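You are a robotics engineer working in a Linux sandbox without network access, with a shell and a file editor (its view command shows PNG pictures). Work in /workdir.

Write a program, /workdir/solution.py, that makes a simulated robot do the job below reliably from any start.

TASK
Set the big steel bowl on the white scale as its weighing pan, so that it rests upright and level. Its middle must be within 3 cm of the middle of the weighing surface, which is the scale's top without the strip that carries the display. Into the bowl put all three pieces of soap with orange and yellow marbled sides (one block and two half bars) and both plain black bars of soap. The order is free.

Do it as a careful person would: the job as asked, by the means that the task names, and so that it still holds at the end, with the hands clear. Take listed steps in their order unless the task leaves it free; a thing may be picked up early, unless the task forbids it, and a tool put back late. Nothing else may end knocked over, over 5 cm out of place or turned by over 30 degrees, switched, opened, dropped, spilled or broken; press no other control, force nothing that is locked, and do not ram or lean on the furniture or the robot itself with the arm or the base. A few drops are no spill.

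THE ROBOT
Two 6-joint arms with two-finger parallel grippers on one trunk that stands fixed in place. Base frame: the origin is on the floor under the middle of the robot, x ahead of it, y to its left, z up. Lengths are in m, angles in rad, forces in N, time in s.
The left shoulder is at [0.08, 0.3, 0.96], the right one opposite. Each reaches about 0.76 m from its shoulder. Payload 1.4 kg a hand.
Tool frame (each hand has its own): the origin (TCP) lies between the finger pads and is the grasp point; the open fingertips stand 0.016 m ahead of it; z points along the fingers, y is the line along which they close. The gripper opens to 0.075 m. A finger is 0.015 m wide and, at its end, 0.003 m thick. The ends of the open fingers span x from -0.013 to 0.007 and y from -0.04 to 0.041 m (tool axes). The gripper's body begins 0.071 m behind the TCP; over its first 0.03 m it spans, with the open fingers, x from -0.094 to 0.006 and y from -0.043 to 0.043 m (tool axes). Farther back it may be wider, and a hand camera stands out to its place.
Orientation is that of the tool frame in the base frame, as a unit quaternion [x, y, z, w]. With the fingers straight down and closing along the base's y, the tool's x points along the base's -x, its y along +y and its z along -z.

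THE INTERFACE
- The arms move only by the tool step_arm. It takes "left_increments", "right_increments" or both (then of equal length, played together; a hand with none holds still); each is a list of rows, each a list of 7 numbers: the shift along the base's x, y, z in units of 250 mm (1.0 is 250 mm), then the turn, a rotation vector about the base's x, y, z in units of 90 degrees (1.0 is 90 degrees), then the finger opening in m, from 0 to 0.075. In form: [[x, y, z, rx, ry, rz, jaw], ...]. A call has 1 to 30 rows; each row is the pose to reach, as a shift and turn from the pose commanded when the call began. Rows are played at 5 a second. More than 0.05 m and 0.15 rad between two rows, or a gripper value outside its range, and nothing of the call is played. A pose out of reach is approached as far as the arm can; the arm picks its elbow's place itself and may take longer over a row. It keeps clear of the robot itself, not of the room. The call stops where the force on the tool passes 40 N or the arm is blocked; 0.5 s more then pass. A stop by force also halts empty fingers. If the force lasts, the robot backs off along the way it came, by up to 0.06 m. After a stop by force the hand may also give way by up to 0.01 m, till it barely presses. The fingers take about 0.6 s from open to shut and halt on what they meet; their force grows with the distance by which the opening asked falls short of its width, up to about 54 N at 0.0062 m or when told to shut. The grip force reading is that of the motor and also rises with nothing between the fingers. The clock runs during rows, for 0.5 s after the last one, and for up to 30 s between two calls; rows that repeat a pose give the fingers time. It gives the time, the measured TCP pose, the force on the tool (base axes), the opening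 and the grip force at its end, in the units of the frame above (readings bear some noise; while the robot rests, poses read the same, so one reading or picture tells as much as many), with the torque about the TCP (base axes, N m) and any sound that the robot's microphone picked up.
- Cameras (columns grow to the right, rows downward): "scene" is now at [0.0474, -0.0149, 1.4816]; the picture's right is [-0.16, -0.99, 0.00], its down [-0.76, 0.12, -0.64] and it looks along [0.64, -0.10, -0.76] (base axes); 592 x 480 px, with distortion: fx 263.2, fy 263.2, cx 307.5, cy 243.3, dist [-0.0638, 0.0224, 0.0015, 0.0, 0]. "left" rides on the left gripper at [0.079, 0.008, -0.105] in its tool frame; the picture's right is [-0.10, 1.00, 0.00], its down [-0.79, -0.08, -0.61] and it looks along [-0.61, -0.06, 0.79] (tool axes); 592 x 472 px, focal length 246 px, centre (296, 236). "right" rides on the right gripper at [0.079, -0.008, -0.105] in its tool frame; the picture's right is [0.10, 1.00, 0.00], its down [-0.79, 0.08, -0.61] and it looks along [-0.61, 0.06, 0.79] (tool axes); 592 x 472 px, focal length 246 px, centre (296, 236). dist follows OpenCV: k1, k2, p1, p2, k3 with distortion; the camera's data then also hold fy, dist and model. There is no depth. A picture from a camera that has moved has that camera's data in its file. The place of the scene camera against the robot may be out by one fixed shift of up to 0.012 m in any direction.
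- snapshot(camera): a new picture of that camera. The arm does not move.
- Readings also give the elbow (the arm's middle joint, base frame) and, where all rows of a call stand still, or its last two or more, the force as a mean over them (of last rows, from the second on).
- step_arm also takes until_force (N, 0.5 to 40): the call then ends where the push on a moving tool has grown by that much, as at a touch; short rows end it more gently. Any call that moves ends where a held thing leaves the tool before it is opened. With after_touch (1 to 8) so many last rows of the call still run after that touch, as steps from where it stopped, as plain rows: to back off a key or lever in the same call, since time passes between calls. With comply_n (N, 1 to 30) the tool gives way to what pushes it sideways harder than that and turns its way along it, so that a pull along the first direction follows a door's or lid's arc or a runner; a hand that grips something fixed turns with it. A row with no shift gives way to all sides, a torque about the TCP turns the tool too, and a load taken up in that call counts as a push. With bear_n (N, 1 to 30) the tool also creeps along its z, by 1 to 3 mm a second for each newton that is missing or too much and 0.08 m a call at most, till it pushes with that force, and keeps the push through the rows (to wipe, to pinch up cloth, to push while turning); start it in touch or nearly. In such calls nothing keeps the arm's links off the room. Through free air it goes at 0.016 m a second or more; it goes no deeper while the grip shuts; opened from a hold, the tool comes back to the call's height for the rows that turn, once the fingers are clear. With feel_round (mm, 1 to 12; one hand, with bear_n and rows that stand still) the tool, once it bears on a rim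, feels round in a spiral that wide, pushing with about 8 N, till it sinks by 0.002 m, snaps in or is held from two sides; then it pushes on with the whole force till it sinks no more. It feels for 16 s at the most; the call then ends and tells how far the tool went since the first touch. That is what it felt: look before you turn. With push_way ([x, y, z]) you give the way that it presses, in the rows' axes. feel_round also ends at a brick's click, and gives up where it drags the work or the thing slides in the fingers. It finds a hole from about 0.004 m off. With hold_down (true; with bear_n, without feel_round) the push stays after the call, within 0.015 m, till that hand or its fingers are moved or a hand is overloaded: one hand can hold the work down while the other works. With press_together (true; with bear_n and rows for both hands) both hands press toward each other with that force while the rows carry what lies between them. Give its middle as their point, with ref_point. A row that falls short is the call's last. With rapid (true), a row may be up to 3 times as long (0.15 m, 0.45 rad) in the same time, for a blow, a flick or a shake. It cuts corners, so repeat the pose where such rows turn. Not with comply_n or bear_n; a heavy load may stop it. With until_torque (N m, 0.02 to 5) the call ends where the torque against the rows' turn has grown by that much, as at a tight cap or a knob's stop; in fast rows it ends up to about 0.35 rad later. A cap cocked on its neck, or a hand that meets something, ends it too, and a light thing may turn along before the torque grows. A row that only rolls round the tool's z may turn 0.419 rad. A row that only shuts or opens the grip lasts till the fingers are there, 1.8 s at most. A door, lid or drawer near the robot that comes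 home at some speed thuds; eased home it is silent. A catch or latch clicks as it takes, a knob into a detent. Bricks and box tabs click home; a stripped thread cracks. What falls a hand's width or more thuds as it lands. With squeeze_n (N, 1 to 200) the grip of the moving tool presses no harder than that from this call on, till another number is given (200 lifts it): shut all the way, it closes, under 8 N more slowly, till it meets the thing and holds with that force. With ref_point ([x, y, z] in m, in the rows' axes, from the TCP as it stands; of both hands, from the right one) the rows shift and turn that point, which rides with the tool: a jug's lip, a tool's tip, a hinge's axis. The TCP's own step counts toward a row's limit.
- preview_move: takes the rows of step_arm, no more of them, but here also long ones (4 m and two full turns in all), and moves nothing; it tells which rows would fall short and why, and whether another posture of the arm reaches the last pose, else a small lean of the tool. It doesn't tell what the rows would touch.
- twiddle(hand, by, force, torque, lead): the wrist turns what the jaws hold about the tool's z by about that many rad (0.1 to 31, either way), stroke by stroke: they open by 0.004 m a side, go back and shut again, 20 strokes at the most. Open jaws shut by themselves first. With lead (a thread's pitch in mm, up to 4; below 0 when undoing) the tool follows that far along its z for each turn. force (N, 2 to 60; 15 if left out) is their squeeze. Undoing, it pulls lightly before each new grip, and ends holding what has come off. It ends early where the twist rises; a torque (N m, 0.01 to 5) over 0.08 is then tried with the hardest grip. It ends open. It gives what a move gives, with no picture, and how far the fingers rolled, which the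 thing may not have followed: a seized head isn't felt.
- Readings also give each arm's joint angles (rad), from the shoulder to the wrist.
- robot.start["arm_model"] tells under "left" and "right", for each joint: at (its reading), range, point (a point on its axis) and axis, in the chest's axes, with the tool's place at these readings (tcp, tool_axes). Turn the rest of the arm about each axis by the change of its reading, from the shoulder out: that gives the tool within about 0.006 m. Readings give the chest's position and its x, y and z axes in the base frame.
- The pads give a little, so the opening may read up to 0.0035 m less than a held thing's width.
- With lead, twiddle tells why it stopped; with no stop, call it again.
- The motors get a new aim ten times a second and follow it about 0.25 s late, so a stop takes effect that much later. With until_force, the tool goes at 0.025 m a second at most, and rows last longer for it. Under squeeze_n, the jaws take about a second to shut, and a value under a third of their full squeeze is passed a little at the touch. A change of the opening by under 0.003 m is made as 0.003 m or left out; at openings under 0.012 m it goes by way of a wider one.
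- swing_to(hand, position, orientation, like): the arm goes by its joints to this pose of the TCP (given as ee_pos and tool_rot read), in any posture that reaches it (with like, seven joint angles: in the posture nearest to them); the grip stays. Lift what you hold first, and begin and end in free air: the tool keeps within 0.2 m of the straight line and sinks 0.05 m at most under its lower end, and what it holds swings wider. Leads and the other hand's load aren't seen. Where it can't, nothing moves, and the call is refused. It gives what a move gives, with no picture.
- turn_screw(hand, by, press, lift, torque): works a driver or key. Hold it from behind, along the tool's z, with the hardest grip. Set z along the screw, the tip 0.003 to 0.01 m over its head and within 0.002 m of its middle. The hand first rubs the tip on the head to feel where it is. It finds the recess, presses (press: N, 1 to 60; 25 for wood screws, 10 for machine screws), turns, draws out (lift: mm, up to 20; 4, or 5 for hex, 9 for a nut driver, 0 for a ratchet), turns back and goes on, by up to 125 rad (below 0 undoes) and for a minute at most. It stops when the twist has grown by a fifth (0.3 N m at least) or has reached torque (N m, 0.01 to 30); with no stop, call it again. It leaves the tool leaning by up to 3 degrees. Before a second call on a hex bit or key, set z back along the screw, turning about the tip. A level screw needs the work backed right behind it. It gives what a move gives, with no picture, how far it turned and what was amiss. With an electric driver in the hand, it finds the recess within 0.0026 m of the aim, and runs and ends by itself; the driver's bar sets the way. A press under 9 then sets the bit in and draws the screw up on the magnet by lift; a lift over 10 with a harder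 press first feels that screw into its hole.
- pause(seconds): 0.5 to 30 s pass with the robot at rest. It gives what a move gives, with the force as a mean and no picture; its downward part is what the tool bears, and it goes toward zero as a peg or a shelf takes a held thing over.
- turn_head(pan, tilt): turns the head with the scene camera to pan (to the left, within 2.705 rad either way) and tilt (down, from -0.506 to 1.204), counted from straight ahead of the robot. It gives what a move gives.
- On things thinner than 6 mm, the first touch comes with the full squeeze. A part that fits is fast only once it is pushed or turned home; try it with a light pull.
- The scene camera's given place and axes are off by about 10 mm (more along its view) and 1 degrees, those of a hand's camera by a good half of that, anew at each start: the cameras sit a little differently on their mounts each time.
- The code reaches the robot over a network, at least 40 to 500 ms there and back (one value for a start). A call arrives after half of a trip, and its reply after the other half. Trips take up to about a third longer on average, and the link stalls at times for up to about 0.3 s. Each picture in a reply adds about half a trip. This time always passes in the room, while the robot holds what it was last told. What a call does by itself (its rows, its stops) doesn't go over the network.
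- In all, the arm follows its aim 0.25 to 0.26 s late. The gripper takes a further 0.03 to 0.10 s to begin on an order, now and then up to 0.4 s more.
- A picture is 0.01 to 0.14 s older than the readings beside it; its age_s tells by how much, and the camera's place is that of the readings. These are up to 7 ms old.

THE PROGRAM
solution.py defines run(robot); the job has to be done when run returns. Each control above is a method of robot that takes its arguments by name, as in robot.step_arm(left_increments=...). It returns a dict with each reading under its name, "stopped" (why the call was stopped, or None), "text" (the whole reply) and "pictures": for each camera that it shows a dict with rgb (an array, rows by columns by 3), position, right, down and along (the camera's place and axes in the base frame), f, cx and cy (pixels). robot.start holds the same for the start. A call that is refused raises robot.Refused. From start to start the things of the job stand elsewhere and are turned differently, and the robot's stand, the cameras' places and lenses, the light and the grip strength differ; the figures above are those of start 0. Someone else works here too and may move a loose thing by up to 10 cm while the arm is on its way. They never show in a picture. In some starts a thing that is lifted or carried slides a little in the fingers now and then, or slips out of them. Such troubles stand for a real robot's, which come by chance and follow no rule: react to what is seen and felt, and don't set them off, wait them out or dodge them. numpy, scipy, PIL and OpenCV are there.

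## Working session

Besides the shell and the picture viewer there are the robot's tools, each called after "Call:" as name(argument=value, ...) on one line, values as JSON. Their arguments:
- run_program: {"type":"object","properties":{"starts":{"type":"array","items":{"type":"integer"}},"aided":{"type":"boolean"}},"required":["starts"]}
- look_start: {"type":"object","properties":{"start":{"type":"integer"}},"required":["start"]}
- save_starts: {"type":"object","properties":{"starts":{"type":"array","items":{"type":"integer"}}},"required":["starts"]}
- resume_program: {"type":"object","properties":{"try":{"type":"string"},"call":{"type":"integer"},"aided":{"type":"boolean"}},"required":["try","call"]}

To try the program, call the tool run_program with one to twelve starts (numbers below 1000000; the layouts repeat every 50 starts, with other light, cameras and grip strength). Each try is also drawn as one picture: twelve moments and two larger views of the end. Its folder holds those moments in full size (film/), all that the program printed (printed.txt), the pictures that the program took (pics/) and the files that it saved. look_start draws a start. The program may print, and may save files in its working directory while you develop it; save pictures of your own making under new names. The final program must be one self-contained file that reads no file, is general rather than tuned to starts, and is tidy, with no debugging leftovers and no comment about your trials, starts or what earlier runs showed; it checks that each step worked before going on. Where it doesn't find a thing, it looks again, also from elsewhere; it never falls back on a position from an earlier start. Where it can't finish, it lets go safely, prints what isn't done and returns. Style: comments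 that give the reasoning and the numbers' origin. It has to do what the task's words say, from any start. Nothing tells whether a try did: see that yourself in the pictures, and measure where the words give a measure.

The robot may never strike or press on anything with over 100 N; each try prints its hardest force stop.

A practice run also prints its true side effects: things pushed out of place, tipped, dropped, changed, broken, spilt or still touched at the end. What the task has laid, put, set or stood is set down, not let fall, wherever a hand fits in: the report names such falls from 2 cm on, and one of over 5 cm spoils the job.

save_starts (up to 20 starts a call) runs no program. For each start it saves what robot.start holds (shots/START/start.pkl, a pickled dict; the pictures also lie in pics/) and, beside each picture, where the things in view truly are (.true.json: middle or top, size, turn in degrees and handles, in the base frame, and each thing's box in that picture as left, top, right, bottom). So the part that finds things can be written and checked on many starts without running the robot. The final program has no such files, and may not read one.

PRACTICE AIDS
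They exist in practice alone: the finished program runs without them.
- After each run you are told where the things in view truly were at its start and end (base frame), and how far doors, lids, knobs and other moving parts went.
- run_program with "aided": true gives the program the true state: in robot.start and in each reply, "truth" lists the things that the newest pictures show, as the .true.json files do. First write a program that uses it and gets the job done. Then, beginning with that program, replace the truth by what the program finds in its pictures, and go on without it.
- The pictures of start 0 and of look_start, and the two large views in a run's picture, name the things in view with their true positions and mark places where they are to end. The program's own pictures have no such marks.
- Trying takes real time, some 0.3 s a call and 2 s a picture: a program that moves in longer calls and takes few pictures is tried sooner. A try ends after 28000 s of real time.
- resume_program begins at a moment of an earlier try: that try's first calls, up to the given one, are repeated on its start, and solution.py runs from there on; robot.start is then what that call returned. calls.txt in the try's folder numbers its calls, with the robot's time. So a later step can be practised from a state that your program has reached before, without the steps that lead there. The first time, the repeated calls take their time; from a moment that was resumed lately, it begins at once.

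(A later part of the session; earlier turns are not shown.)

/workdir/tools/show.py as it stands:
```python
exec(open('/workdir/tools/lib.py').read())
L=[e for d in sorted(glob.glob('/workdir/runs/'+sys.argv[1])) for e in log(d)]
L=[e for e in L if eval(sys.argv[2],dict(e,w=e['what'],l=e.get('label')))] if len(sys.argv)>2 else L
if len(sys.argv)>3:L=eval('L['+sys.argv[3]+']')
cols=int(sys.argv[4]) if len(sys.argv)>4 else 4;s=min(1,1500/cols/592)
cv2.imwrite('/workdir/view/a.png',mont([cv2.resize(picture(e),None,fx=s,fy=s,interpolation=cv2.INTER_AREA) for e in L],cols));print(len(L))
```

Call:
run_program(starts=[10,5,0,9], aided=true)

```text
start 10: the program ran to its end; ended at 348 s after 136 calls; force stops 0; side effects: none; picture: runs/015_start10/film.png
truly, at the start (base frame, m): steel mixing bowl middle [0.68, -0.497, 0.922], turned -86.0 degrees; kitchen scale pan top [0.612, -0.13, 0.878], turned 90.0 degrees; marbled soap half bar middle [0.546, 0.16, 0.916], turned -90.0 degrees; marbled soap half bar middle [0.545, 0.159, 0.879], turned -90.0 degrees; marbled soap bar middle [0.545, 0.328, 0.904], turned -137.0 degrees; tar soap bar middle [0.59, 0.017, 0.9], turned -90.0 degrees; tar soap bar middle [0.586, 0.011, 0.873], turned -90.0 degrees; clay soap bar middle [0.608, 0.314, 0.893], turned -90.0 degrees; clay soap bar middle [0.63, 0.314, 0.893], turned -90.0 degrees; plain soap bar middle [0.627, 0.191, 0.873], turned -90.0 degrees; plain soap bar middle [0.627, 0.19, 0.9], turned -90.0 degrees; rose soap bar middle [0.652, 0.315, 0.893], turned -90.0 degrees; plain soap bar middle [0.629, 0.173, 0.929], turned -90.0 degrees; rose soap bar middle [0.672, 0.314, 0.892], turned -90.0 degrees; rose soap bar middle [0.695, 0.314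, 0.892], turned -90.0 degrees; sage soap bar middle [0.695, 0.21, 0.893], turned -90.0 degrees
truly, at the end (base frame, m): steel mixing bowl middle [0.6, -0.119, 0.94], turned -43.0 degrees; kitchen scale pan top [0.612, -0.13, 0.878], turned 90.0 degrees; marbled soap half bar middle [0.546, 0.16, 0.916], turned -90.0 degrees; marbled soap half bar middle [0.545, 0.159, 0.879], turned -90.0 degrees; marbled soap bar middle [0.545, 0.328, 0.904], turned -137.0 degrees; tar soap bar middle [0.59, 0.017, 0.9], turned -90.0 degrees; tar soap bar middle [0.586, 0.011, 0.873], turned -90.0 degrees; clay soap bar middle [0.608, 0.314, 0.893], turned -90.0 degrees
truly, parts that move: press ram slides from 0 (shut) to 38 (open) mm: -0 at the start, -0 to -0 on the way, -0 at the end; press lever turns from 0 (shut) to 90 (open) degrees: -0 at the start, -0 to -0 on the way, -0 at the end
Looking again, because something is in the hand's way.
Looking again, because the bowl is not where it was seen.
Looking again, because something is in the hand's way.
Looking again, because the bowl is not where it was seen.
Looking again, because the bowl is not where it was seen.
Looking again, because the bowl is not where it was seen.
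Looking again, because the bowl is not where it was seen.
Looking again, because the bowl is not where it was seen.
Not done: the bowl not in the middle of the scale; 1 of the marbled block pieces not known to be in the bowl; 2 of the marbled half bar pieces not known to be in the bowl; 2 of the black bar pieces not known to be in the bowl.

start 5: the program ran to its end; ended at 451 s after 300 calls; force stops 0; side effects: none; picture: runs/015_start5/film.png
truly, at the start (base frame, m): steel mixing bowl middle [0.54, -0.31, 0.922], turned -90.0 degrees; kitchen scale pan top [0.512, -0.08, 0.878], turned 90.0 degrees; marbled soap half bar middle [0.446, 0.21, 0.916], turned -90.0 degrees; marbled soap half bar middle [0.445, 0.209, 0.879], turned -90.0 degrees; marbled soap bar middle [0.453, 0.327, 0.904], turned 93.0 degrees; tar soap bar middle [0.49, 0.067, 0.9], turned -90.0 degrees; tar soap bar middle [0.486, 0.061, 0.873], turned -90.0 degrees; clay soap bar middle [0.508, 0.364, 0.893], turned -90.0 degrees; plain soap bar middle [0.527, 0.241, 0.873], turned -90.0 degrees; plain soap bar middle [0.527, 0.24, 0.9], turned -90.0 degrees; clay soap bar middle [0.53, 0.364, 0.893], turned -90.0 degrees; plain soap bar middle [0.529, 0.223, 0.929], turned -90.0 degrees; rose soap bar middle [0.552, 0.365, 0.893], turned -90.0 degrees; rose soap bar middle [0.572, 0.364, 0.892], turned -90.0 degrees; sage soap bar middle [0.595, 0.26, 0.893], turned -90.0 degrees; rose soap bar middle [0.595, 0.364, 0.892], turned -90.0 degrees
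truly, at the end (base frame, m): steel mixing bowl middle [0.523, -0.082, 0.94], turned -91.0 degrees; marbled soap half bar middle [0.502, -0.07, 0.935], turned 159.0 degrees; marbled soap half bar middle [0.533, -0.042, 0.914], turned 166.0 degrees; marbled soap bar middle [0.523, -0.079, 0.901], turned -127.0 degrees; tar soap bar middle [0.559, -0.061, 0.939], turned -47.0 degrees; tar soap bar middle [0.499, -0.106, 0.919], turned -37.0 degrees; clay soap bar middle [0.508, 0.364, 0.893], turned -90.0 degrees; clay soap bar middle [0.53, 0.364, 0.893], turned -90.0 degrees; rose soap bar middle [0.552, 0.365, 0.893], turned -90.0 degrees; rose soap bar middle [0.572, 0.364, 0.892], turned -90.0 degrees; rose soap bar middle [0.595, 0.364, 0.892], turned -90.0 degrees; plain soap bar middle [0.529, 0.223, 0.929], turned -90.0 degrees; plain soap bar middle [0.527, 0.24, 0.9], turned -90.0 degrees
truly, parts that move: kitchen scale tare button slides from 0 (shut) to 2 (open) mm: -0 at the start, -0 to -0 on the way, -0 at the end; press ram slides from 0 (shut) to 38 (open) mm: -0 at the start, -0 to -0 on the way, -0 at the end; press lever turns from 0 (shut) to 90 (open) degrees: -0 at the start, -0 to -0 on the way, -0 at the end
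The bowl stands on the scale with all five pieces of soap in it.

start 0: the program ran to its end; ended at 1018 s after 588 calls; force stops 0; side effects: none; picture: runs/015_start0/film.png
truly, at the start (base frame, m): steel mixing bowl middle [0.596, -0.368, 0.922], turned 3.0 degrees; kitchen scale pan top [0.612, -0.08, 0.878], turned 90.0 degrees; marbled soap half bar middle [0.546, 0.21, 0.916], turned -90.0 degrees; marbled soap half bar middle [0.545, 0.209, 0.879], turned -90.0 degrees; marbled soap bar middle [0.539, 0.356, 0.904], turned 81.0 degrees; tar soap bar middle [0.59, 0.067, 0.9], turned -90.0 degrees; tar soap bar middle [0.586, 0.061, 0.873], turned -90.0 degrees; clay soap bar middle [0.608, 0.364, 0.893], turned -90.0 degrees; plain soap bar middle [0.627, 0.241, 0.873], turned -90.0 degrees; plain soap bar middle [0.627, 0.24, 0.9], turned -90.0 degrees; clay soap bar middle [0.63, 0.364, 0.893], turned -90.0 degrees; plain soap bar middle [0.629, 0.223, 0.929], turned -90.0 degrees; rose soap bar middle [0.652, 0.365, 0.893], turned -90.0 degrees; rose soap bar middle [0.672, 0.364, 0.892], turned -90.0 degrees; sage soap bar middle [0.695, 0.26, 0.893], turned -90.0 degrees; rose soap bar middle [0.695, 0.364, 0.892], turned -90.0 degrees
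truly, at the end (base frame, m): steel mixing bowl middle [0.563, -0.083, 0.94], turned 10.0 degrees; marbled soap half bar middle [0.551, -0.09, 0.9], turned 171.0 degrees; marbled soap half bar middle [0.572, -0.064, 0.897], turned 156.0 degrees; marbled soap bar middle [0.521, -0.113, 0.922], turned -1.0 degrees; tar soap bar middle [0.585, -0.089, 0.931], turned -35.0 degrees; tar soap bar middle [0.595, -0.039, 0.939], turned -36.0 degrees; clay soap bar middle [0.608, 0.364, 0.893], turned -90.0 degrees
truly, parts that move: press ram slides from 0 (shut) to 38 (open) mm: -0 at the start, -0 to -0 on the way, -0 at the end; press lever turns from 0 (shut) to 90 (open) degrees: -0 at the start, -0 to -0 on the way, -0 at the end; kitchen scale tare button slides from 0 (shut) to 2 (open) mm: -0 at the start, -0 to -0 on the way, -0 at the end
Looking again, because row 1 steps farther than a row can; nothing moved.
Looking again, because row 1 steps farther than a row can; nothing moved.
Looking again, because the marbled half bar is not where it was seen.
Looking again, because something is in the hand's way.
Looking again, because something is in the hand's way.
Looking again, because something is in the hand's way.
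Looking again, because something is in the hand's way.
Looking again, because something is in the hand's way.
Looking again, because something is in the hand's way.
Looking again, because something is in the hand's way.
Looking again, because something is in the hand's way.
Looking again, because something is in the hand's way.
The bowl stands on the scale with all five pieces of soap in it.

start 9: the program ran to its end; ended at 560 s after 343 calls; force stops 0; side effects: tar soap bar was let fall 2 cm into its place; picture: runs/015_start9/film.png
truly, at the start (base frame, m): steel mixing bowl middle [0.583, -0.382, 0.922], turned 92.0 degrees; kitchen scale pan top [0.562, -0.08, 0.878], turned 90.0 degrees; marbled soap half bar middle [0.496, 0.21, 0.916], turned -90.0 degrees; marbled soap half bar middle [0.495, 0.209, 0.879], turned -90.0 degrees; marbled soap bar middle [0.499, 0.312, 0.904], turned 40.0 degrees; tar soap bar middle [0.54, 0.067, 0.9], turned -90.0 degrees; tar soap bar middle [0.536, 0.061, 0.873], turned -90.0 degrees; clay soap bar middle [0.558, 0.364, 0.893], turned -90.0 degrees; plain soap bar middle [0.577, 0.241, 0.873], turned -90.0 degrees; plain soap bar middle [0.577, 0.24, 0.9], turned -90.0 degrees; clay soap bar middle [0.58, 0.364, 0.893], turned -90.0 degrees; plain soap bar middle [0.579, 0.223, 0.929], turned -90.0 degrees; rose soap bar middle [0.602, 0.365, 0.893], turned -90.0 degrees; rose soap bar middle [0.622, 0.364, 0.892], turned -90.0 degrees; sage soap bar middle [0.645, 0.26, 0.893], turned -90.0 degrees; rose soap bar middle [0.645, 0.364, 0.892], turned -90.0 degrees
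truly, at the end (base frame, m): steel mixing bowl middle [0.562, -0.085, 0.94], turned 97.0 degrees; marbled soap half bar middle [0.522, -0.105, 0.906], turned 135.0 degrees; marbled soap half bar middle [0.575, -0.033, 0.915], turned 147.0 degrees; marbled soap bar middle [0.559, -0.086, 0.898], turned 36.0 degrees; tar soap bar middle [0.592, -0.083, 0.934], turned -45.0 degrees; tar soap bar middle [0.531, -0.099, 0.937], turned -58.0 degrees; clay soap bar middle [0.558, 0.364, 0.893], turned -90.0 degrees; clay soap bar middle [0.58, 0.364, 0.893], turned -90.0 degrees; rose soap bar middle [0.602, 0.365, 0.893], turned -90.0 degrees; rose soap bar middle [0.622, 0.364, 0.892], turned -90.0 degrees
truly, parts that move: press lever turns from 0 (shut) to 90 (open) degrees: -0 at the start, -0 to -0 on the way, -0 at the end; press ram slides from 0 (shut) to 38 (open) mm: -0 at the start, -0 to -0 on the way, -0 at the end; kitchen scale tare button slides from 0 (shut) to 2 (open) mm: -0 at the start, -0 to -0 on the way, -0 at the end
Looking again, because something is in the hand's way.
Looking again, because something is in the hand's way.
Looking again, because something is in the hand's way.
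The bowl stands on the scale with all five pieces of soap in it.
```

```bash
cd /workdir && cut -c1-230 runs/015_start10/debug.txt | head -50
```

```text
[4|10] SURVEY pan [ 615 -133  878] bowl-pan [  60 -369  -18] yaw -1.9 half[-63,290,879]69/38 half[-63,290,917]69/38 lack[-19,144,874]90/27 lack[-19,144,900]90/27 ed b[-59,460,904]160/89
[4|10]    truth steb[680,-497,922](-86,0) kit [612,-130,878](90,None) marh[546,160,916](-90,0) marh[545,159,879](-90,0) marb[545,328,904](-137,0) tarr[590,17,900](-90,0) tarr[586,11,873](-90,0)
[4|10] CARRY [-155.9  -99.8   43.3]
[9|28]    bowl 0.44[  4   9 -10][ 0  2 -2] err [-5 -9  6] [ 0.  -1.7]
[12|32]    bowl 0.47[ 0 -1  2][ 0 -1  1] err [-5 -9  5] [ 0.5 -1.1]
[17|40]    move miss [  0   1 -20] lead [ 1  1 -9] slack 51
[17|40] SETBACK something is in the hand's way ['set_bowl', 'approach'] [[250, 500, 1098], [570, -550, 979]]
[21|50] SURVEY pan [ 615 -133  878] bowl-pan [  60 -369  -18] yaw -2.1 half[-63,291,879]69/38 half[-63,291,917]69/38 lack[-20,144,874]90/27 lack[-20,144,900]90/27 ed b[-60,460,904]160/89
[21|50]    truth steb[680,-497,922](-86,0) kit [612,-130,878](90,None) marh[546,160,916](-90,0) marh[545,159,879](-90,0) marb[545,328,904](-137,0) tarr[590,17,900](-90,0) tarr[586,11,873](-90,0)
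[21|50] CARRY [-155.4 -100.5   43.8]
[27|67]    bowl 0.48[-3  4  2][ 0  1 -1] err [ -2 -12   1] [ 0.5 -1.7]
[32|74]    bowl 0.46[ 1  0 -2][ 0  1 -1] err [ -4 -12   3] [ 0.1 -2.3]
[38|86]    took 14
[39|86]    peek took ('ste', [684, -493, 924], -86.0, 1)
[43|92]    move miss [1 0 5] lead [17 -3 31] slack 26
[48|101]    station True [ 2  7 24] [('steel mixing b', [607, -117, 973], -31.0, 3)]
[61|118]    feel 14 lags 0 1 0 2 1 4 7 11 14 side [5 1 0]
[66|122]    peek release ('ste', [591, -123, 943], -31.0, 3)
[68|125]    peek released ('ste', [591, -120, 940], -31.0, 0)
[72|136] SURVEY pan [751 269 878] bowl-pan [-159 -392    0] yaw 278.2 half[-198,-112,879]69/38 half[-198,-112,917]69/38 lack[-155,-258,874]90/27 lack[-155,-258,900]90/27 ed b[-195,57,904]160/89
[72|136]    truth steb[591,-120,940](-31,0) kit [612,-130,878](90,None) marh[546,160,916](-90,0) marh[545,159,879](-90,0) marb[545,328,904](-137,0) tarr[590,17,900](-90,0) tarr[586,11,873](-90,0)
[72|136] CARRY [-100.9  -87.3   97.7]
[77|155]    bowl 0.21[  2 -14  -8][-2  1  1] err [ -4 -12   3] [ 0.1 -2.3]
[77|155] SETBACK the bowl is not where it was seen ['set_bowl', 'sight_bowl', 'check_place'] [[250, 500, 1098], [567, -253, 1057]]
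[81|166] SURVEY pan [750 269 878] bowl-pan [-141 -397  -18] yaw 278.3 half[-198,-112,879]69/38 half[-198,-112,917]69/38 lack[-155,-258,874]90/27 lack[-155,-258,900]90/27 ed b[-194,57,904]160/89
[81|166]    truth steb[591,-120,940](-31,0) kit [612,-130,878](90,None) marh[546,160,916](-90,0) marh[545,159,879](-90,0) marb[545,328,904](-137,0) tarr[590,17,900](-90,0) tarr[586,11,873](-90,0)
[81|166] CARRY [-99.5 -88.1  96.9]
[85|182]    bowl 0.30[-6  8 12][ 1 -1  0] err [  3 -19  -5] [-1.3 -1. ]
[88|186]    bowl 0.39[-6  2 -2][-1  0  0] err [  9 -23  -7] [ 0.1 -0.9]
[91|190]    bowl 0.30[ -5 -19   4][-1  2 -2] err [ 12  -5 -14] [ 1.1 -3.2]
[94|197]    move miss [ -3   4 -18] lead [ -3   3 -23] slack 31
[94|197] SETBACK something is in the hand's way ['set_bowl', 'approach'] [[250, 500, 1098], [592, -246, 977]]
[98|207] SURVEY pan [750 269 878] bowl-pan [-131 -396  -18] yaw 278.3 half[-198,-112,879]70/38 half[-198,-112,917]70/38 lack[-154,-257,874]89/27 lack[-154,-257,900]89/27 ed b[-194,57,904]160/89
[98|207]    truth steb[600,-119,940](-43,0) kit [612,-130,878](90,None) marh[546,160,916](-90,0) marh[545,159,879](-90,0) marb[545,328,904](-137,0) tarr[590,17,900](-90,0) tarr[586,11,873](-90,0)
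[98|207] CARRY [-103.   -86.1   98.5]
[102|224]    bowl 0.25[-1  0 -9][-1  2 -1] err [ 12  -5 -14] [ 1.1 -3.2]
[102|224] SETBACK the bowl is not where it was seen ['set_bowl', 'sight_bowl', 'check_place'] [[250, 500, 1098], [590, -256, 1038]]
[106|236] SURVEY pan [750 270 878] bowl-pan [-131 -396  -18] yaw 278.3 half[-198,-113,879]69/38 half[-198,-113,917]69/38 lack[-155,-256,874]89/27 lack[-155,-256,900]89/27 ed b[-194,57,904]160/89
[106|236]    truth steb[600,-119,940](-43,0) kit [612,-130,878](90,None) marh[546,160,916](-90,0) marh[545,159,879](-90,0) marb[545,328,904](-137,0) tarr[590,17,900](-90,0) tarr[586,11,873](-90,0)
[106|236] CARRY [-93.8 -86.7  99.7]
[110|253]    bowl 0.26[ 2  0 -7][-1  2  3] err [ 12  -5 -14] [ 1.1 -3.2]
[110|253] SETBACK the bowl is not where it was seen ['set_bowl', 'sight_bowl', 'check_place'] [[250, 500, 1098], [611, -259, 1037]]
[114|264] SURVEY pan [750 269 878] bowl-pan [-131 -395  -18] yaw 278.0 half[-198,-112,879]70/38 half[-198,-112,917]70/38 lack[-154,-255,874]89/27 lack[-154,-255,900]89/27 ed b[-194,58,904]160/89
[114|264]    truth steb[600,-119,940](-43,0) kit [612,-130,878](90,None) marh[546,160,916](-90,0) marh[545,159,879](-90,0) marb[545,328,904](-137,0) tarr[590,17,900](-90,0) tarr[586,11,873](-90,0)
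[114|264] CARRY [-94.9 -86.6  99.3]
[118|281]    bowl 0.26[ 4  0 -7][-1  2  2] err [ 12  -5 -14] [ 1.1 -3.2]
[118|281] SETBACK the bowl is not where it was seen ['set_bowl', 'sight_bowl', 'check_place'] [[250, 500, 1098], [609, -259, 1036]]
[122|293] SURVEY pan [750 270 878] bowl-pan [-131 -396  -18] yaw 278.4 half[-198,-113,879]70/38 half[-198,-113,917]70/38 lack[-155,-256,874]89/27 lack[-155,-256,900]89/27 ed b[-195,57,904]160/89
[122|293]    truth steb[600,-119,940](-43,0) kit [612,-130,878](90,None) marh[546,160,916](-90,0) marh[545,159,879](-90,0) marb[545,328,904](-137,0) tarr[590,17,900](-90,0) tarr[586,11,873](-90,0)
[122|293] CARRY [-91.2 -87.  100.1]
```

```bash
cd /workdir && cut -c1-210 runs/015_start0/debug.txt | head -90
```

```text
[4|9] SURVEY pan [611 -92 878] bowl-pan [ -17 -290  -18] yaw -0.4 lack[-20,144,874]92/27 lack[-20,144,900]92/27 half[-65,291,879]71/38 half[-65,291,917]71/38 ed b[-68,438,904]19/89
[4|9]    truth steb[596,-368,922](3,0) kit [612,-80,878](90,None) marh[546,210,916](-90,0) marh[545,209,879](-90,0) marb[539,356,904](81,0) tarr[590,67,900](-90,0) tarr[586,61,873](-90,0)
[4|9] CARRY [-106.5 -100.3   41.3]
[9|27]    bowl 0.54[  2  12 -11][-3  0  2] err [ -2 -15   3] [3.  0.2]
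[14|31]    bowl 0.55[ 0 -1  1][0 0 0] err [ -2 -14   2] [3.  0.2]
[18|38]    took 14
[19|38]    peek took ('ste', [596, -366, 923], 3.0, 0)
[25|48]    station True [-3 -9 24] [('steel mixing b', [600, -78, 971], 10.0, 1)]
[29|52]    move miss [2 1 6] lead [13  8 34] slack 71
[37|59]    feel 13 lags 0 1 1 0 1 5 9 13 side [5 2 0]
[41|62]    peek release ('ste', [589, -67, 941], 10.0, 0)
[43|64]    peek released ('ste', [588, -68, 940], 10.0, 0)
[47|73] SURVEY pan [608 -92 878] bowl-pan [-20  12   0] yaw -0.0 half[-62,290,879]71/38 half[-62,290,917]71/38 lack[-18,145,874]90/27 lack[-18,145,900]90/27 ed b[-66,437,904]121/89
[47|73]    truth steb[588,-68,940](10,0) kit [612,-80,878](90,None) marh[546,210,916](-90,0) marh[545,209,879](-90,0) marb[539,356,904](81,0) tarr[590,68,900](-90,0) tarr[586,61,873](-90,0)
[47|73] CARRY [-100.3 -100.3   41.3]
[52|90]    bowl 0.55[-3  0  3][1 0 0] err [  1 -13   1] [2.3 0.3]
[60|101]    took 14
[61|101]    peek took ('ste', [589, -67, 941], 9.0, 1)
[65|105]    move miss [2 1 6] lead [11  9 34] slack 72
[68|107]    station True [ -8 -10  24] [('steel mixing b', [592, -76, 975], 10.0, 2)]
[80|118]    feel 15 lags 2 0 0 1 0 1 3 7 11 15 side [5 4 0]
[82|119]    peek release ('ste', [590, -66, 942], 10.0, 2)
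[84|121]    peek released ('ste', [592, -65, 941], 10.0, 0)
[88|130] SURVEY pan [608 -89 878] bowl-pan [-17  12   0] yaw 0.0 half[-62,287,879]71/38 half[-62,287,917]71/38 lack[-17,146,874]91/27 lack[-17,146,900]91/27 ed b[-65,434,904]121/89
[88|130]    truth steb[592,-65,941](10,0) kit [612,-80,878](90,None) marh[546,210,916](-90,0) marh[545,209,879](-90,0) marb[539,356,904](81,0) tarr[590,69,900](-90,0) tarr[586,61,873](-90,0)
[88|130] GRIP marbled block rel [-2  3 31] p[541 348 935] head 117 tilt 15 bank -3 w 36 back [-0.116  0.108  0.987] cost 0.056
[91|149]    !! None ['left hand out of reach, approached as far as the arm can: row 4 (row 4: joint 4 at its end (1 is at the shoulder); short by 0.007 m and 0.087 rad)']
[92|149]    piece 0.67[-2  8  9][  6   2 -10] 0.84[-2 13 -8][ -1  -1 -11] err [  3 -16   8] [1.2 0.8]
[92|149] GRIP marbled block rel [ 0  1 30] p[542 346 935] head 126 tilt 15 bank -0 w 44 back [-0.095  0.129  0.987] cost 0.066
[93|159]    !! None ['left hand out of reach, approached as far as the arm can: row 29 (row 29: joint 4 at its end (1 is at the shoulder); short by 0.017 m and 0.07 rad)']
[94|159]    piece 0.94[-1 -2  4][-1  1 -2] err [  3 -15   4] [ 1.7 -0.1]
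[96|161]    piece 0.89[1 0 3][0 0 0] err [  2 -15   1] [ 1.5 -0.1]
[99|164]    piece 0.81[ 0 -3  1][0 0 0] err [  1 -13   0] [ 1.9 -0.3]
[104|170]    took 44
[105|170]    peek took ('mar', [540, 354, 905], 87.0, 0)
[107|173]    !! None ['left hand out of reach, approached as far as the arm can: row 1 (row 1: joint 4 at its end (1 is at the shoulder); short by 0.007 m and 0.0 rad)']
[108|175]    move miss [1 1 5] lead [1 0 2] slack -4
[108|175] LAY p[-35  21  66] head -29 tilt 41 bank 0 mid [-12  11  48] back [-0.37   0.202  0.907] cost 0.053
[109|181]    !! None ['left hand out of reach, approached as far as the arm can: row 25 (row 25: joint 4 at its end (1 is at the shoulder); short by 0.014 m and 0.087 rad)']
[109|181] SETBACK row 1 steps farther than a row can; nothing moved ['transfer', 'lay', 'travel', 'play', 'call', 'call', '_answer'] [[510, 103, 1101], [252, -500, 1106]]
[111|194]    !! None ['left hand out of reach, approached as far as the arm can: row 26 (row 26: joint 4 at its end (1 is at the shoulder); short by 0.006 m and 0.052 rad)']
[113|196]    peek release ('mar', [-48, 417, 26], 87.0, 2) believed [-44 420  27] bowl ([592, -65, 941], 10.0, 0)
[115|198]    peek released ('mar', [-48, 416, 25], 87.0, 0)
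[116|200]    !! None ['left hand out of reach, approached as far as the arm can: row 6 (row 6: joint 4 at its end (1 is at the shoulder); short by 0.008 m and 0.0 rad)']
[119|208] SURVEY pan [608 -89 878] bowl-pan [-18  12   0] yaw 0.0 half[-62,287,879]71/38 half[-62,287,917]71/38 lack[-18,146,874]91/27 lack[-18,146,900]91/27 ed b[-59,428,904]29/89
[119|208]    truth steb[592,-65,941](10,0) kit [612,-80,878](90,None) marh[546,210,916](-90,0) marh[545,209,879](-90,0) marb[544,351,904](87,0) tarr[590,69,900](-90,0) tarr[586,61,873](-90,0)
[119|208] GRIP marbled block rel [-2  3 30] p[547 343 935] head 127 tilt 17 bank -0 w 44 back [-0.227  0.285  0.931] cost 0.067
[121|226]    !! None ['left hand out of reach, approached as far as the arm can: row 28 (row 28: joint 4 at its end (1 is at the shoulder); short by 0.008 m and 0.087 rad)']
[122|226]    piece 0.95[ 1  0 -1][ 1  0 -6] 0.86[2 5 2][ 1  0 -4] err [  1 -10   1] [ 1.1 -0.3]
[122|226] GRIP marbled block rel [-2  4 31] p[547 343 935] head 127 tilt 17 bank -0 w 44 back [-0.236  0.306  0.922] cost 0.073
[123|236]    !! None ['left hand out of reach, approached as far as the arm can: row 29 (row 29: joint 4 at its end (1 is at the shoulder); short by 0.007 m and 0.07 rad)']
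[124|236]    piece 0.91[ 0  4 -3][ 0 -2  2] err [  4 -15   4] [1.2 1.2]
[126|238]    piece 0.90[ 2  2 -1][ 0 -1  0] err [  3 -16   5] [0.9 2.3]
[130|242]    piece 0.85[ 1 -2  3][ 0  0 -1] err [  2 -14   3] [1.  1.9]
[136|250]    took 44
[137|250]    peek took ('mar', [544, 351, 905], 90.0, 1)
[140|254] LAY p[-37  21  65] head -34 tilt 40 bank -1 mid [-18   8  46] back [-0.293  0.206  0.934] cost 0.052
[141|260]    !! None ['left hand out of reach, approached as far as the arm can: row 25 (row 25: joint 4 at its end (1 is at the shoulder); short by 0.013 m and 0.087 rad)']
[141|260] SETBACK row 1 steps farther than a row can; nothing moved ['transfer', 'lay', 'travel', 'play', 'call', 'call', '_answer'] [[513, 83, 1100], [252, -500, 1106]]
[145|276]    peek release ('mar', [-51, 418, 27], 90.0, 3) believed [-44 418  27] bowl ([592, -65, 941], 10.0, 0)
[147|278]    peek released ('mar', [-51, 419, 25], 90.0, 0)
[148|280]    !! None ['left hand out of reach, approached as far as the arm can: row 7 (row 7: joint 4 at its end (1 is at the shoulder); short by 0.005 m and 0.0 rad)']
[151|288] SURVEY pan [608 -89 878] bowl-pan [-17  12   0] yaw 0.0 half[-62,287,879]71/38 half[-62,287,917]71/38 lack[-18,146,874]91/27 lack[-18,146,900]91/27 ed b[-63,432,904]31/89
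[151|288]    truth steb[592,-65,941](10,0) kit [612,-80,878](90,None) marh[546,210,916](-90,0) marh[545,209,879](-90,0) marb[541,354,904](90,0) tarr[590,69,900](-90,0) tarr[586,61,873](-90,0)
[151|288] GRIP marbled half bar rel [ -8 -25   5] p[537 173 922] head 63 tilt 40 bank -3 w 23 back [-0.222 -0.345  0.912] cost 0.069
[154|307]    !! None ['left hand out of reach, approached as far as the arm can: row 8 (row 8: joint 4 at its end (1 is at the shoulder); short by 0.014 m and 0.07 rad)']
[155|307]    piece 0.80[ 2  3 -6][-2 -1  0] err [  3 -19   8] [2.5 3.3]
[157|309]    piece 0.76[ 0 -4  3][-1  2  1] err [  1 -16   3] [3.3 0.9]
[161|313]    piece 0.72[-3 -4  3][-2  2  0] err [  2 -13  -2] [ 5.5 -0.8]
[164|318]    took 22
[165|318]    peek took ('mar', [548, 210, 916], -99.0, 3)
[166|320]    move miss [ 1 -4  5] lead [ 2 -3 -4] slack -2
[166|320] LAY p[-43  16  60] head -30 tilt 38 bank -4 mid [-19   6  55] back [-0.331  0.224  0.917] cost 0.066
[171|329]    bowl 0.44[ 2  4 -1][4 0 0] err [  0 -14  -3] [ 2.1 -0.5]
[187|344]    feel 0 lags -2 -2 0 -1 -2 -3 -5 -3 -3 -3 -1 -6 side [-2  2 -1] above plan -15 range 14
[188|344]    peek release ('mar', [-16, -1, 37], 168.0, 4) believed [-14   4  40] bowl ([592, -65, 941], 10.0, 0)
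[190|346]    peek released ('mar', [-9, -2, 21], 169.0, 1)
[196|359] SURVEY pan [608 -89 878] bowl-pan [-18  11   0] yaw -0.1 lack[-18,146,874]91/27 lack[-18,146,900]91/27 ed b[-62,432,904]30/89 half[-62,287,879]68/38
[196|359] GRIP marbled half bar rel [-10 -25   5] p[537 173 884] head 68 tilt 41 bank -5 w 23 back [-0.224 -0.351  0.909] cost 0.072
[198|375]    !! None ['left hand out of reach, approached as far as the arm can: row 26 (row 26: joint 4 at its end (1 is at the shoulder); short by 0.006 m and 0.035 rad)']
[199|375]    piece 0.90[ 1  2 -6][1 0 4] err [  0 -15   4] [ 1.3 -0.1]
[201|377]    piece 0.54[ 3 45  6][-2 -1 -2] err [  0 -15   4] [ 1.3 -0.1]
[201|377] SETBACK the marbled half bar is not where it was seen ['transfer', 'pick', 'sight_piece', 'check_place'] [[526, 153, 939], [252, -500, 1106]]
[202|379]    !! None ['left hand out of reach, approached as far as the arm can: row 2 (row 2: joint 4 at its end (1 is at the shoulder); short by 0.015 m and 0.0 rad)']
[205|387] SURVEY pan [608 -89 878] bowl-pan [-18  11   0] yaw -0.1 lack[-17,146,874]91/27 lack[-17,146,900]91/27 ed b[-62,432,904]31/89 half[-50,352,879]71/38
[205|387]    truth steb[592,-66,941](10,0) marh[583,-68,900](169,1) marh[557,274,879](-91,0) marb[541,354,904](90,0) tarr[590,69,900](-90,0) tarr[586,61,873](-90,0)
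[205|387] GRIP marbled half bar rel [ -8 -25   5] p[550 238 884] head 71 tilt 42 bank -12 w 23 back [-0.304 -0.331  0.893] cost 0.084
[208|402]    piece 0.87[-2 -4  3][-1 -2  0] err [  7 -13   2] [2.5 2.4]
[211|405]    piece 0.87[ 4  1 -1][0 2 1] err [  2 -14   2] [2.3 0.7]
[216|409]    piece 0.84[-1  0  1][ 0 -1  1] err [  4 -15   1] [2.8 2.1]
```

```bash
cd /workdir && tail -n +91 runs/015_start0/debug.txt | grep -v "out of reach" | cut -c1-175 | awk 'NR<=60 || /peek|feel|LAY|SETB/' | sed 's/SURVEY pan.*bowl-pan/S/' | head -100; python - <<'EOF'
import pickle,glob,numpy as np
M=[m for f in glob.glob('/workdir/runs/015*/moves.pkl') for m in pickle.load(open(f,'rb'))]
A=[m for m in M if m[3]]
print(len(A));print(' '.join('/'.join('%.0f'%(x*1e3) for x in m[0]) for m in A))
EOF
```

```text
[220|415]    took 21
[221|415]    peek took ('mar', [558, 276, 881], -89.0, 13)
[224|419] LAY p[-32  35  75] head -45 tilt 42 bank -0 mid [-13  21  67] back [-0.229  0.234  0.945] cost 0.067
[229|428]    bowl 0.47[2 1 1][1 3 0] err [ -1 -15  -3] [ 1.9 -0.5]
[234|433]    bowl 0.49[ 2  2 -1][0 0 3] err [ -2 -17  -3] [ 1.9 -0.6]
[253|451]    feel 12 lags 2 -1 4 3 3 6 6 5 5 6 6 5 7 11 14 side [ 4 -5  2] above plan -13 range 23
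[254|451]    peek release ('mar', [-4, 15, 60], 153.0, 3) believed [-5 14 58] bowl ([592, -66, 940], 10.0, 0)
[256|452]    peek released ('mar', [-3, 18, 56], 160.0, 25)
[257|456]    move miss [ 3  4 -6] lead [  4   3 -15] slack 0
[266|476] S [23 21  0] yaw 269.1 lack[23,157,874]91/27 lack[23,157,900]91/27
[266|476] CARRY [-100.3 -100.3   41.3]
[273|492]    bowl 0.53[2 1 0][0 0 1] err [  0 -14   2] [2.3 0.3]
[280|501]    took 14
[281|501]    peek took ('ste', [593, -64, 941], 9.0, 0)
[285|506]    move miss [ 5  4 19] lead [16 12 46] slack 68
[289|510]    move miss [ 7  5 15] lead [19 12 42] slack 95
[290|510]    station False [23 21  0] [('steel mixing b', [554, -87, 956], 9.0, 2)]
[297|516]    feel 13 lags 3 3 4 5 9 13 17 side [7 2 0]
[299|517]    peek release ('ste', [562, -85, 942], 9.0, 2)
[301|519]    peek released ('ste', [563, -83, 940], 9.0, 0)
[306|534] S [-6 17  0] yaw 270.7 lack[22,168,874]91/27 lack[22,168,900]91/27 ed b[-22,454,904]29/89
[306|534] GRIP black bar rel [-1 25  9] p[589  82 909] head -78 tilt 52 bank -0 w 58 back [-0.078  0.364  0.928] cost 0.119
[309|549]    piece 0.87[-3  2  1][0 0 0] err [  0 -19  -4] [ 1.6 -0.6]
[313|553]    piece 0.67[ 0 -2  0][ 1  0 -1] err [  0 -16  -5] [ 0.9 -0.5]
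[317|556]    piece 0.67[0 1 0][0 0 1] err [  0 -18  -4] [ 1.2 -0.7]
[318|558]    move miss [ 1  0 11] lead [-2 -4 13] slack 24
[318|558] SETBACK something is in the hand's way ['transfer', 'pick', 'approach'] [[588, 87, 914], [251, -500, 1106]]
[322|568] S [-6 19  0] yaw 270.4 lack[22,170,874]91/27 lack[22,170,900]91/27 ed b[-22,456,904]29/89
[322|568]    truth steb[562,-83,940](9,0) kit [612,-80,878](90,None) marh[551,-89,900](172,1) marh[573,-63,897](158,78) marb[541,354,904](90,0) tarr[588,72,900](-86,0) tarr[58
[322|568] GRIP black bar rel [-1 25  9] p[589  81 909] head -78 tilt 52 bank 0 w 58 back [-0.085  0.398  0.914] cost 0.128
[325|582]    piece 0.83[-2  0  0][-1 -1  3] err [  4 -19  -3] [1.9 0.1]
[329|586]    piece 0.68[0 0 2][1 1 0] err [  3 -18  -6] [ 0.8 -0.8]
[330|588]    move miss [  2   1 -17] lead [ 1 -3  0] slack 29
[330|588] SETBACK something is in the hand's way ['transfer', 'pick', 'approach'] [[583, 93, 956], [251, -500, 1106]]
[334|598] S [-6 16  0] yaw 270.7 lack[22,168,874]91/27 lack[22,168,900]91/27 ed b[-22,454,904]29/89
[334|598]    truth steb[562,-83,940](9,0) kit [612,-80,878](90,None) marh[551,-89,900](172,1) marh[573,-63,897](158,78) marb[541,354,904](90,0) tarr[588,72,900](-86,0) tarr[58
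[334|598] GRIP marbled block rel [-2  3 31] p[544 346 935] head 129 tilt 19 bank -0 w 44 back [-0.136  0.162  0.977] cost 0.082
[338|615]    piece 0.87[  2  -4 -12][-1 -1 -2] 0.81[ 4 -2 -1][ 2  1 -1] err [  2 -16   6] [1.6 0.1]
[340|617]    piece 0.86[1 1 2][ 0 -1 -1] err [  2 -17   4] [1.6 0.7]
[343|620]    piece 0.83[ 0 -3  3][0 0 0] err [  2 -14   2] [1.6 0.5]
[351|629]    took 44
[352|629]    peek took ('mar', [541, 354, 905], 90.0, 0)
[353|631] LAY p[-59 -15  76] head -33 tilt 45 bank -18 mid [-41 -32  61] back [-0.153  0.188  0.97 ] cost 0.071
[358|642]    bowl 0.51[-1  0  4][ 0  1 -1] err [  1 -15  -4] [ 1.6 -0.7]
[377|660]    feel 9 lags 0 -1 -1 -1 0 -1 -1 0 0 0 1 3 6 9 side [ 7 -1  1] above plan -11 range 18
[378|660]    peek release ('mar', [-34, -28, 55], -75.0, 65) believed [-31 -36  53] bowl ([562, -83, 940], 10.0, 0)
[380|662]    peek released ('mar', [-41, -26, 46], -63.0, 75)
[381|666]    move miss [ 1  3 -4] lead [ 1 -2 -7] slack 3
[384|668] S [-6 16  0] yaw 270.7 lack[22,167,874]92/27 lack[22,167,900]92/27
[384|668] GRIP black bar rel [-1 25  9] p[589  81 909] head -78 tilt 51 bank 0 w 58 back [-0.083  0.357  0.93 ] cost 0.119
[387|679]    piece 0.84[-1  8  0][0 0 3] err [  2 -23  -4] [ 1.7 -0.9]
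[390|682]    piece 0.70[ 0 -1  1][1 0 0] err [  2 -21  -6] [ 0.8 -1. ]
[391|684]    move miss [  0  -5 -10] lead [-1 -5  3] slack 24
[391|684] SETBACK something is in the hand's way ['transfer', 'pick', 'approach'] [[585, 97, 950], [251, -500, 1106]]
[395|694] S [-6 18  0] yaw 270.4 lack[21,174,874]91/27 lack[21,174,900]91/27
[395|694]    truth steb[562,-83,940](10,0) kit [612,-80,878](90,None) marh[551,-90,900](173,1) marh[573,-63,897](159,78) marb[522,-109,924](-64,75) tarr[588,72,900](-86,0) tar
[395|694] GRIP black bar rel [-1 25  9] p[589  86 909] head -78 tilt 53 bank 0 w 58 back [-0.077  0.366  0.927] cost 0.127
[398|707]    piece 0.83[ 0 -7 -1][-1  0  3] err [  2 -15  -4] [ 1.8 -0.6]
[403|711]    piece 0.70[-1  0  1][ 1  0 -1] err [  3 -14  -6] [ 0.7 -0.8]
[404|713]    move miss [  0   1 -18] lead [-2 -2 -5] slack 29
[404|713] SETBACK something is in the hand's way ['transfer', 'pick', 'approach'] [[585, 97, 958], [251, -500, 1106]]
[425|750]    peek took ('tar', [592, 70, 900], -78.0, 0)
[428|754] LAY p[-37  13  98] head -37 tilt 52 bank 0 mid [-20  -5  90] back [-0.324  0.24   0.915] cost 0.090
[454|782]    feel 10 lags -2 -2 -1 -1 -1 -1 -2 -2 -2 -1 -2 -1 1 3 6 9 side [ 6 -4  3] above plan -15 range 38
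[455|782]    peek release ('tar', [-3, -12, 84], -39.0, 4) believed [ -6 -14  83] bowl ([562, -83, 940], 10.0, 0)
[457|784]    peek released ('mar', [-40, -26, 45], -59.0, 75)
[470|813] SETBACK something is in the hand's way ['transfer', 'pick', 'approach'] [[587, 83, 926], [251, -500, 1106]]
[483|843] SETBACK something is in the hand's way ['transfer', 'pick', 'approach'] [[585, 83, 931], [251, -500, 1106]]
[497|872] SETBACK something is in the hand's way ['transfer', 'pick', 'approach'] [[587, 86, 923], [251, -500, 1106]]
[511|903] SETBACK something is in the hand's way ['transfer', 'pick', 'approach'] [[587, 76, 912], [251, -500, 1106]]
[524|932] SETBACK something is in the hand's way ['transfer', 'pick', 'approach'] [[583, 86, 927], [251, -500, 1106]]
[544|967]    peek took ('tar', [591, 65, 874], -78.0, 1)
[546|970] LAY p[-16  50 115] head -25 tilt 45 bank -0 mid [  3  36 110] back [-0.484  0.224  0.846] cost 0.110
[578|1005]    feel 7 lags 0 -1 0 1 -1 -2 -1 -2 0 -2 -2 -2 -2 -5 -4 -3 -1 1 4 4 7 side [ 5 -1  3] above plan -40 range 52
[579|1005]    peek release ('tar', [29, 30, 83], -25.0, 4) believed [32 24 84] bowl ([562, -83, 940], 10.0, 0)
[581|1006]    peek released ('tar', [32, 44, 61], -36.0, 54)
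81
4/1 2 8/2/1 8/5/4/3 3/2 7/2/1 2 5/2/1 8/3/1 5/1 8/3/2 2 1 8/3/3/2 2 2/2 4/1 5/5/4/1 10/5/1 11 17 3/2 4/3/2 4/2/3/2 11 18 8/1 4/0 8/2/3/1 12 18 11 1 15 15 4/2 9/1 5/1 7/5/1 6/3/4/2 2 4/2 2 2/1 2/1 2/1 4/2 3/3/2/2 8/0 4/5/4/3 8/3/3/3 9/2 5/2 2 2 11 13 4/3/1 2/1 3/3/2 2/1 4/1 11/2/1 1 1 8/4/2/2 2/1 7/5/4/4 11 11/4/1 2 3/1 2/3/4/5 2/3/3/1 7/1 6/7/3/1 20 8/6/4/3 2 9/2 19
```

```bash
cd /workdir && python tools/show.py "015_start*" "w=='survey' and (l in ('held','lost') or call in (72,266))" ":9" 3
```

```text
8
```

View /workdir/view/a.png

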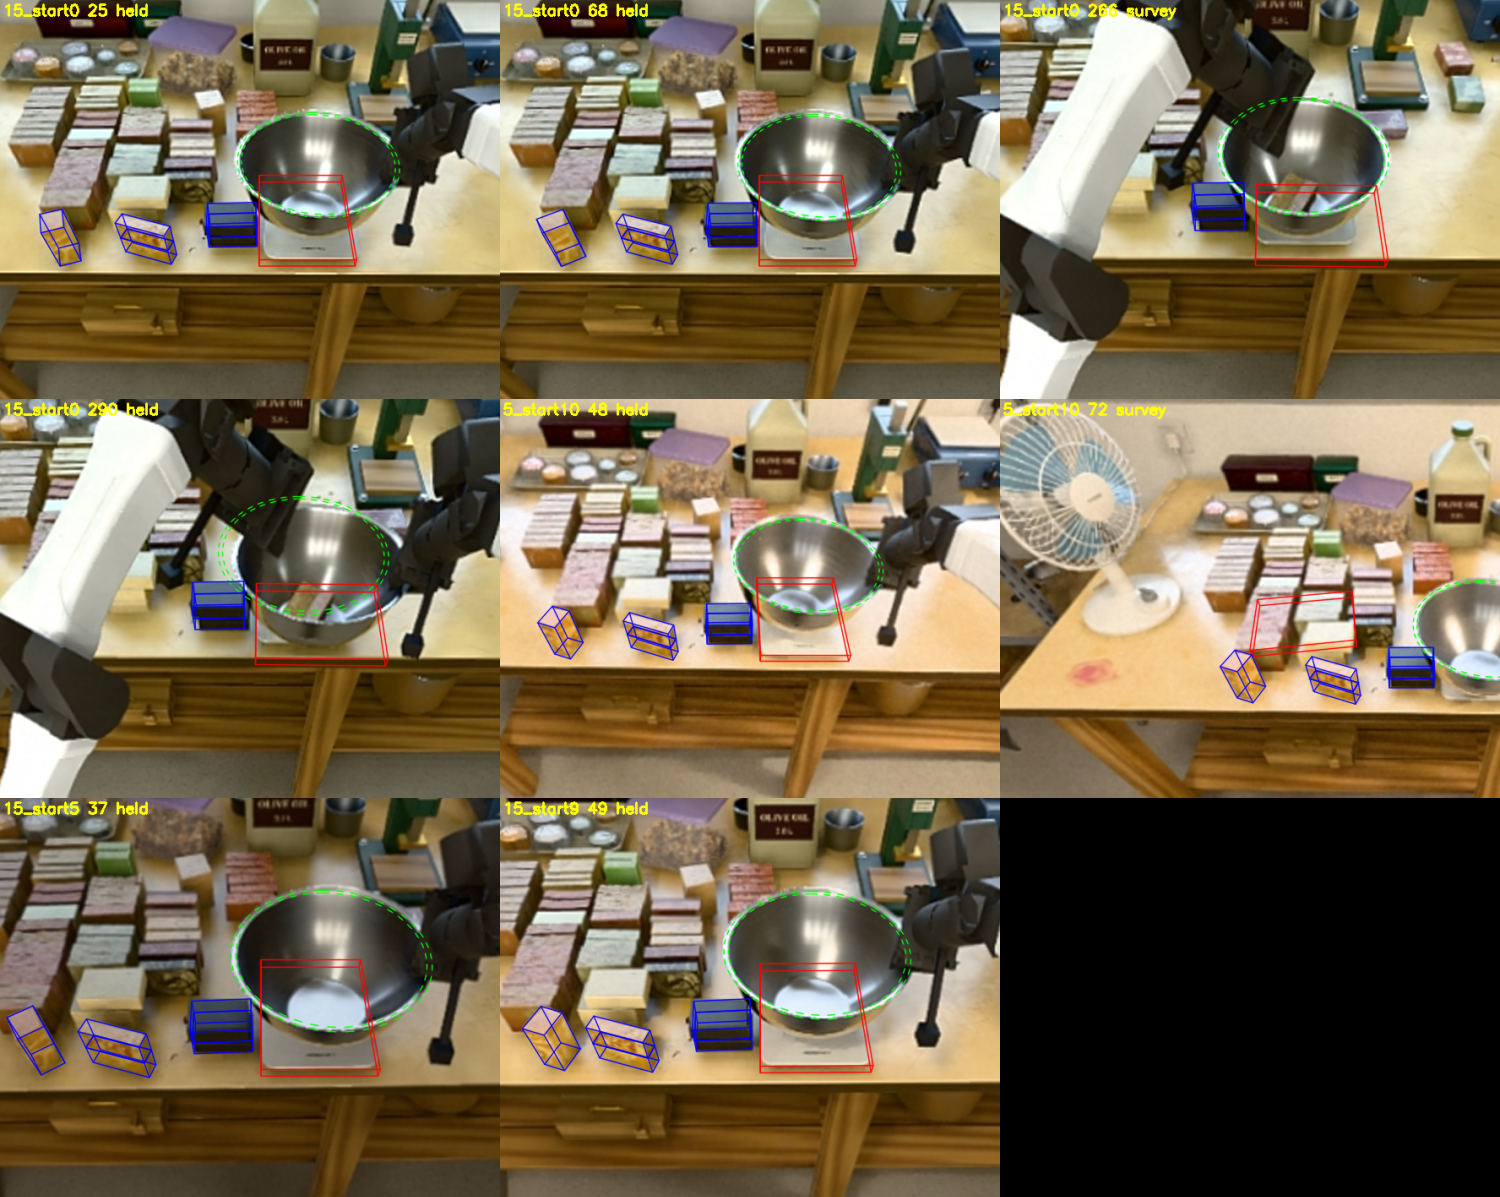

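```bash
cd /workdir && grep -n "^\[2[56][0-9]" runs/015_start0/debug.txt | cut -c1-400; sed -n 255,268p runs/015_start0/calls.txt | cut -c1-300; grep -h "out of reach" runs/015*/debug.txt | sed 's/.*(row [0-9]*: //' | sed 's/short by.*//' | sort | uniq -c
```

```text
96:[253|451]    feel 12 lags 2 -1 4 3 3 6 6 5 5 6 6 5 7 11 14 side [ 4 -5  2] above plan -13 range 23
97:[254|451]    peek release ('mar', [-4, 15, 60], 153.0, 3) believed [-5 14 58] bowl ([592, -66, 940], 10.0, 0)
98:[256|452]    peek released ('mar', [-3, 18, 56], 160.0, 25)
99:[257|456]    move miss [ 3  4 -6] lead [  4   3 -15] slack 0
100:[258|457]    !! None ["left hand out of reach, approached as far as the arm can: row 1 (row 1: the arm can't take that pose from this posture; short by 0.011 m and 0.017 rad)"]
101:[266|476] SURVEY pan [567 -99 878] bowl-pan [23 21  0] yaw 269.1 lack[23,157,874]91/27 lack[23,157,900]91/27
102:[266|476] CARRY [-100.3 -100.3   41.3]
255 452.4 s step_arm
256 452.5 s snapshot
257 455.6 s step_arm
258 456.6 s step_arm
259 457.8 s turn_head
260 457.9 s snapshot
261 463.2 s turn_head
262 463.3 s snapshot
263 469.4 s turn_head
264 469.5 s snapshot
265 475.9 s turn_head
266 476.0 s snapshot
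267 482.3 s step_arm
268 488.3 s step_arm
     17 joint 4 at its end (1 is at the shoulder); 
      2 the arm can't take that pose from this posture; 
```

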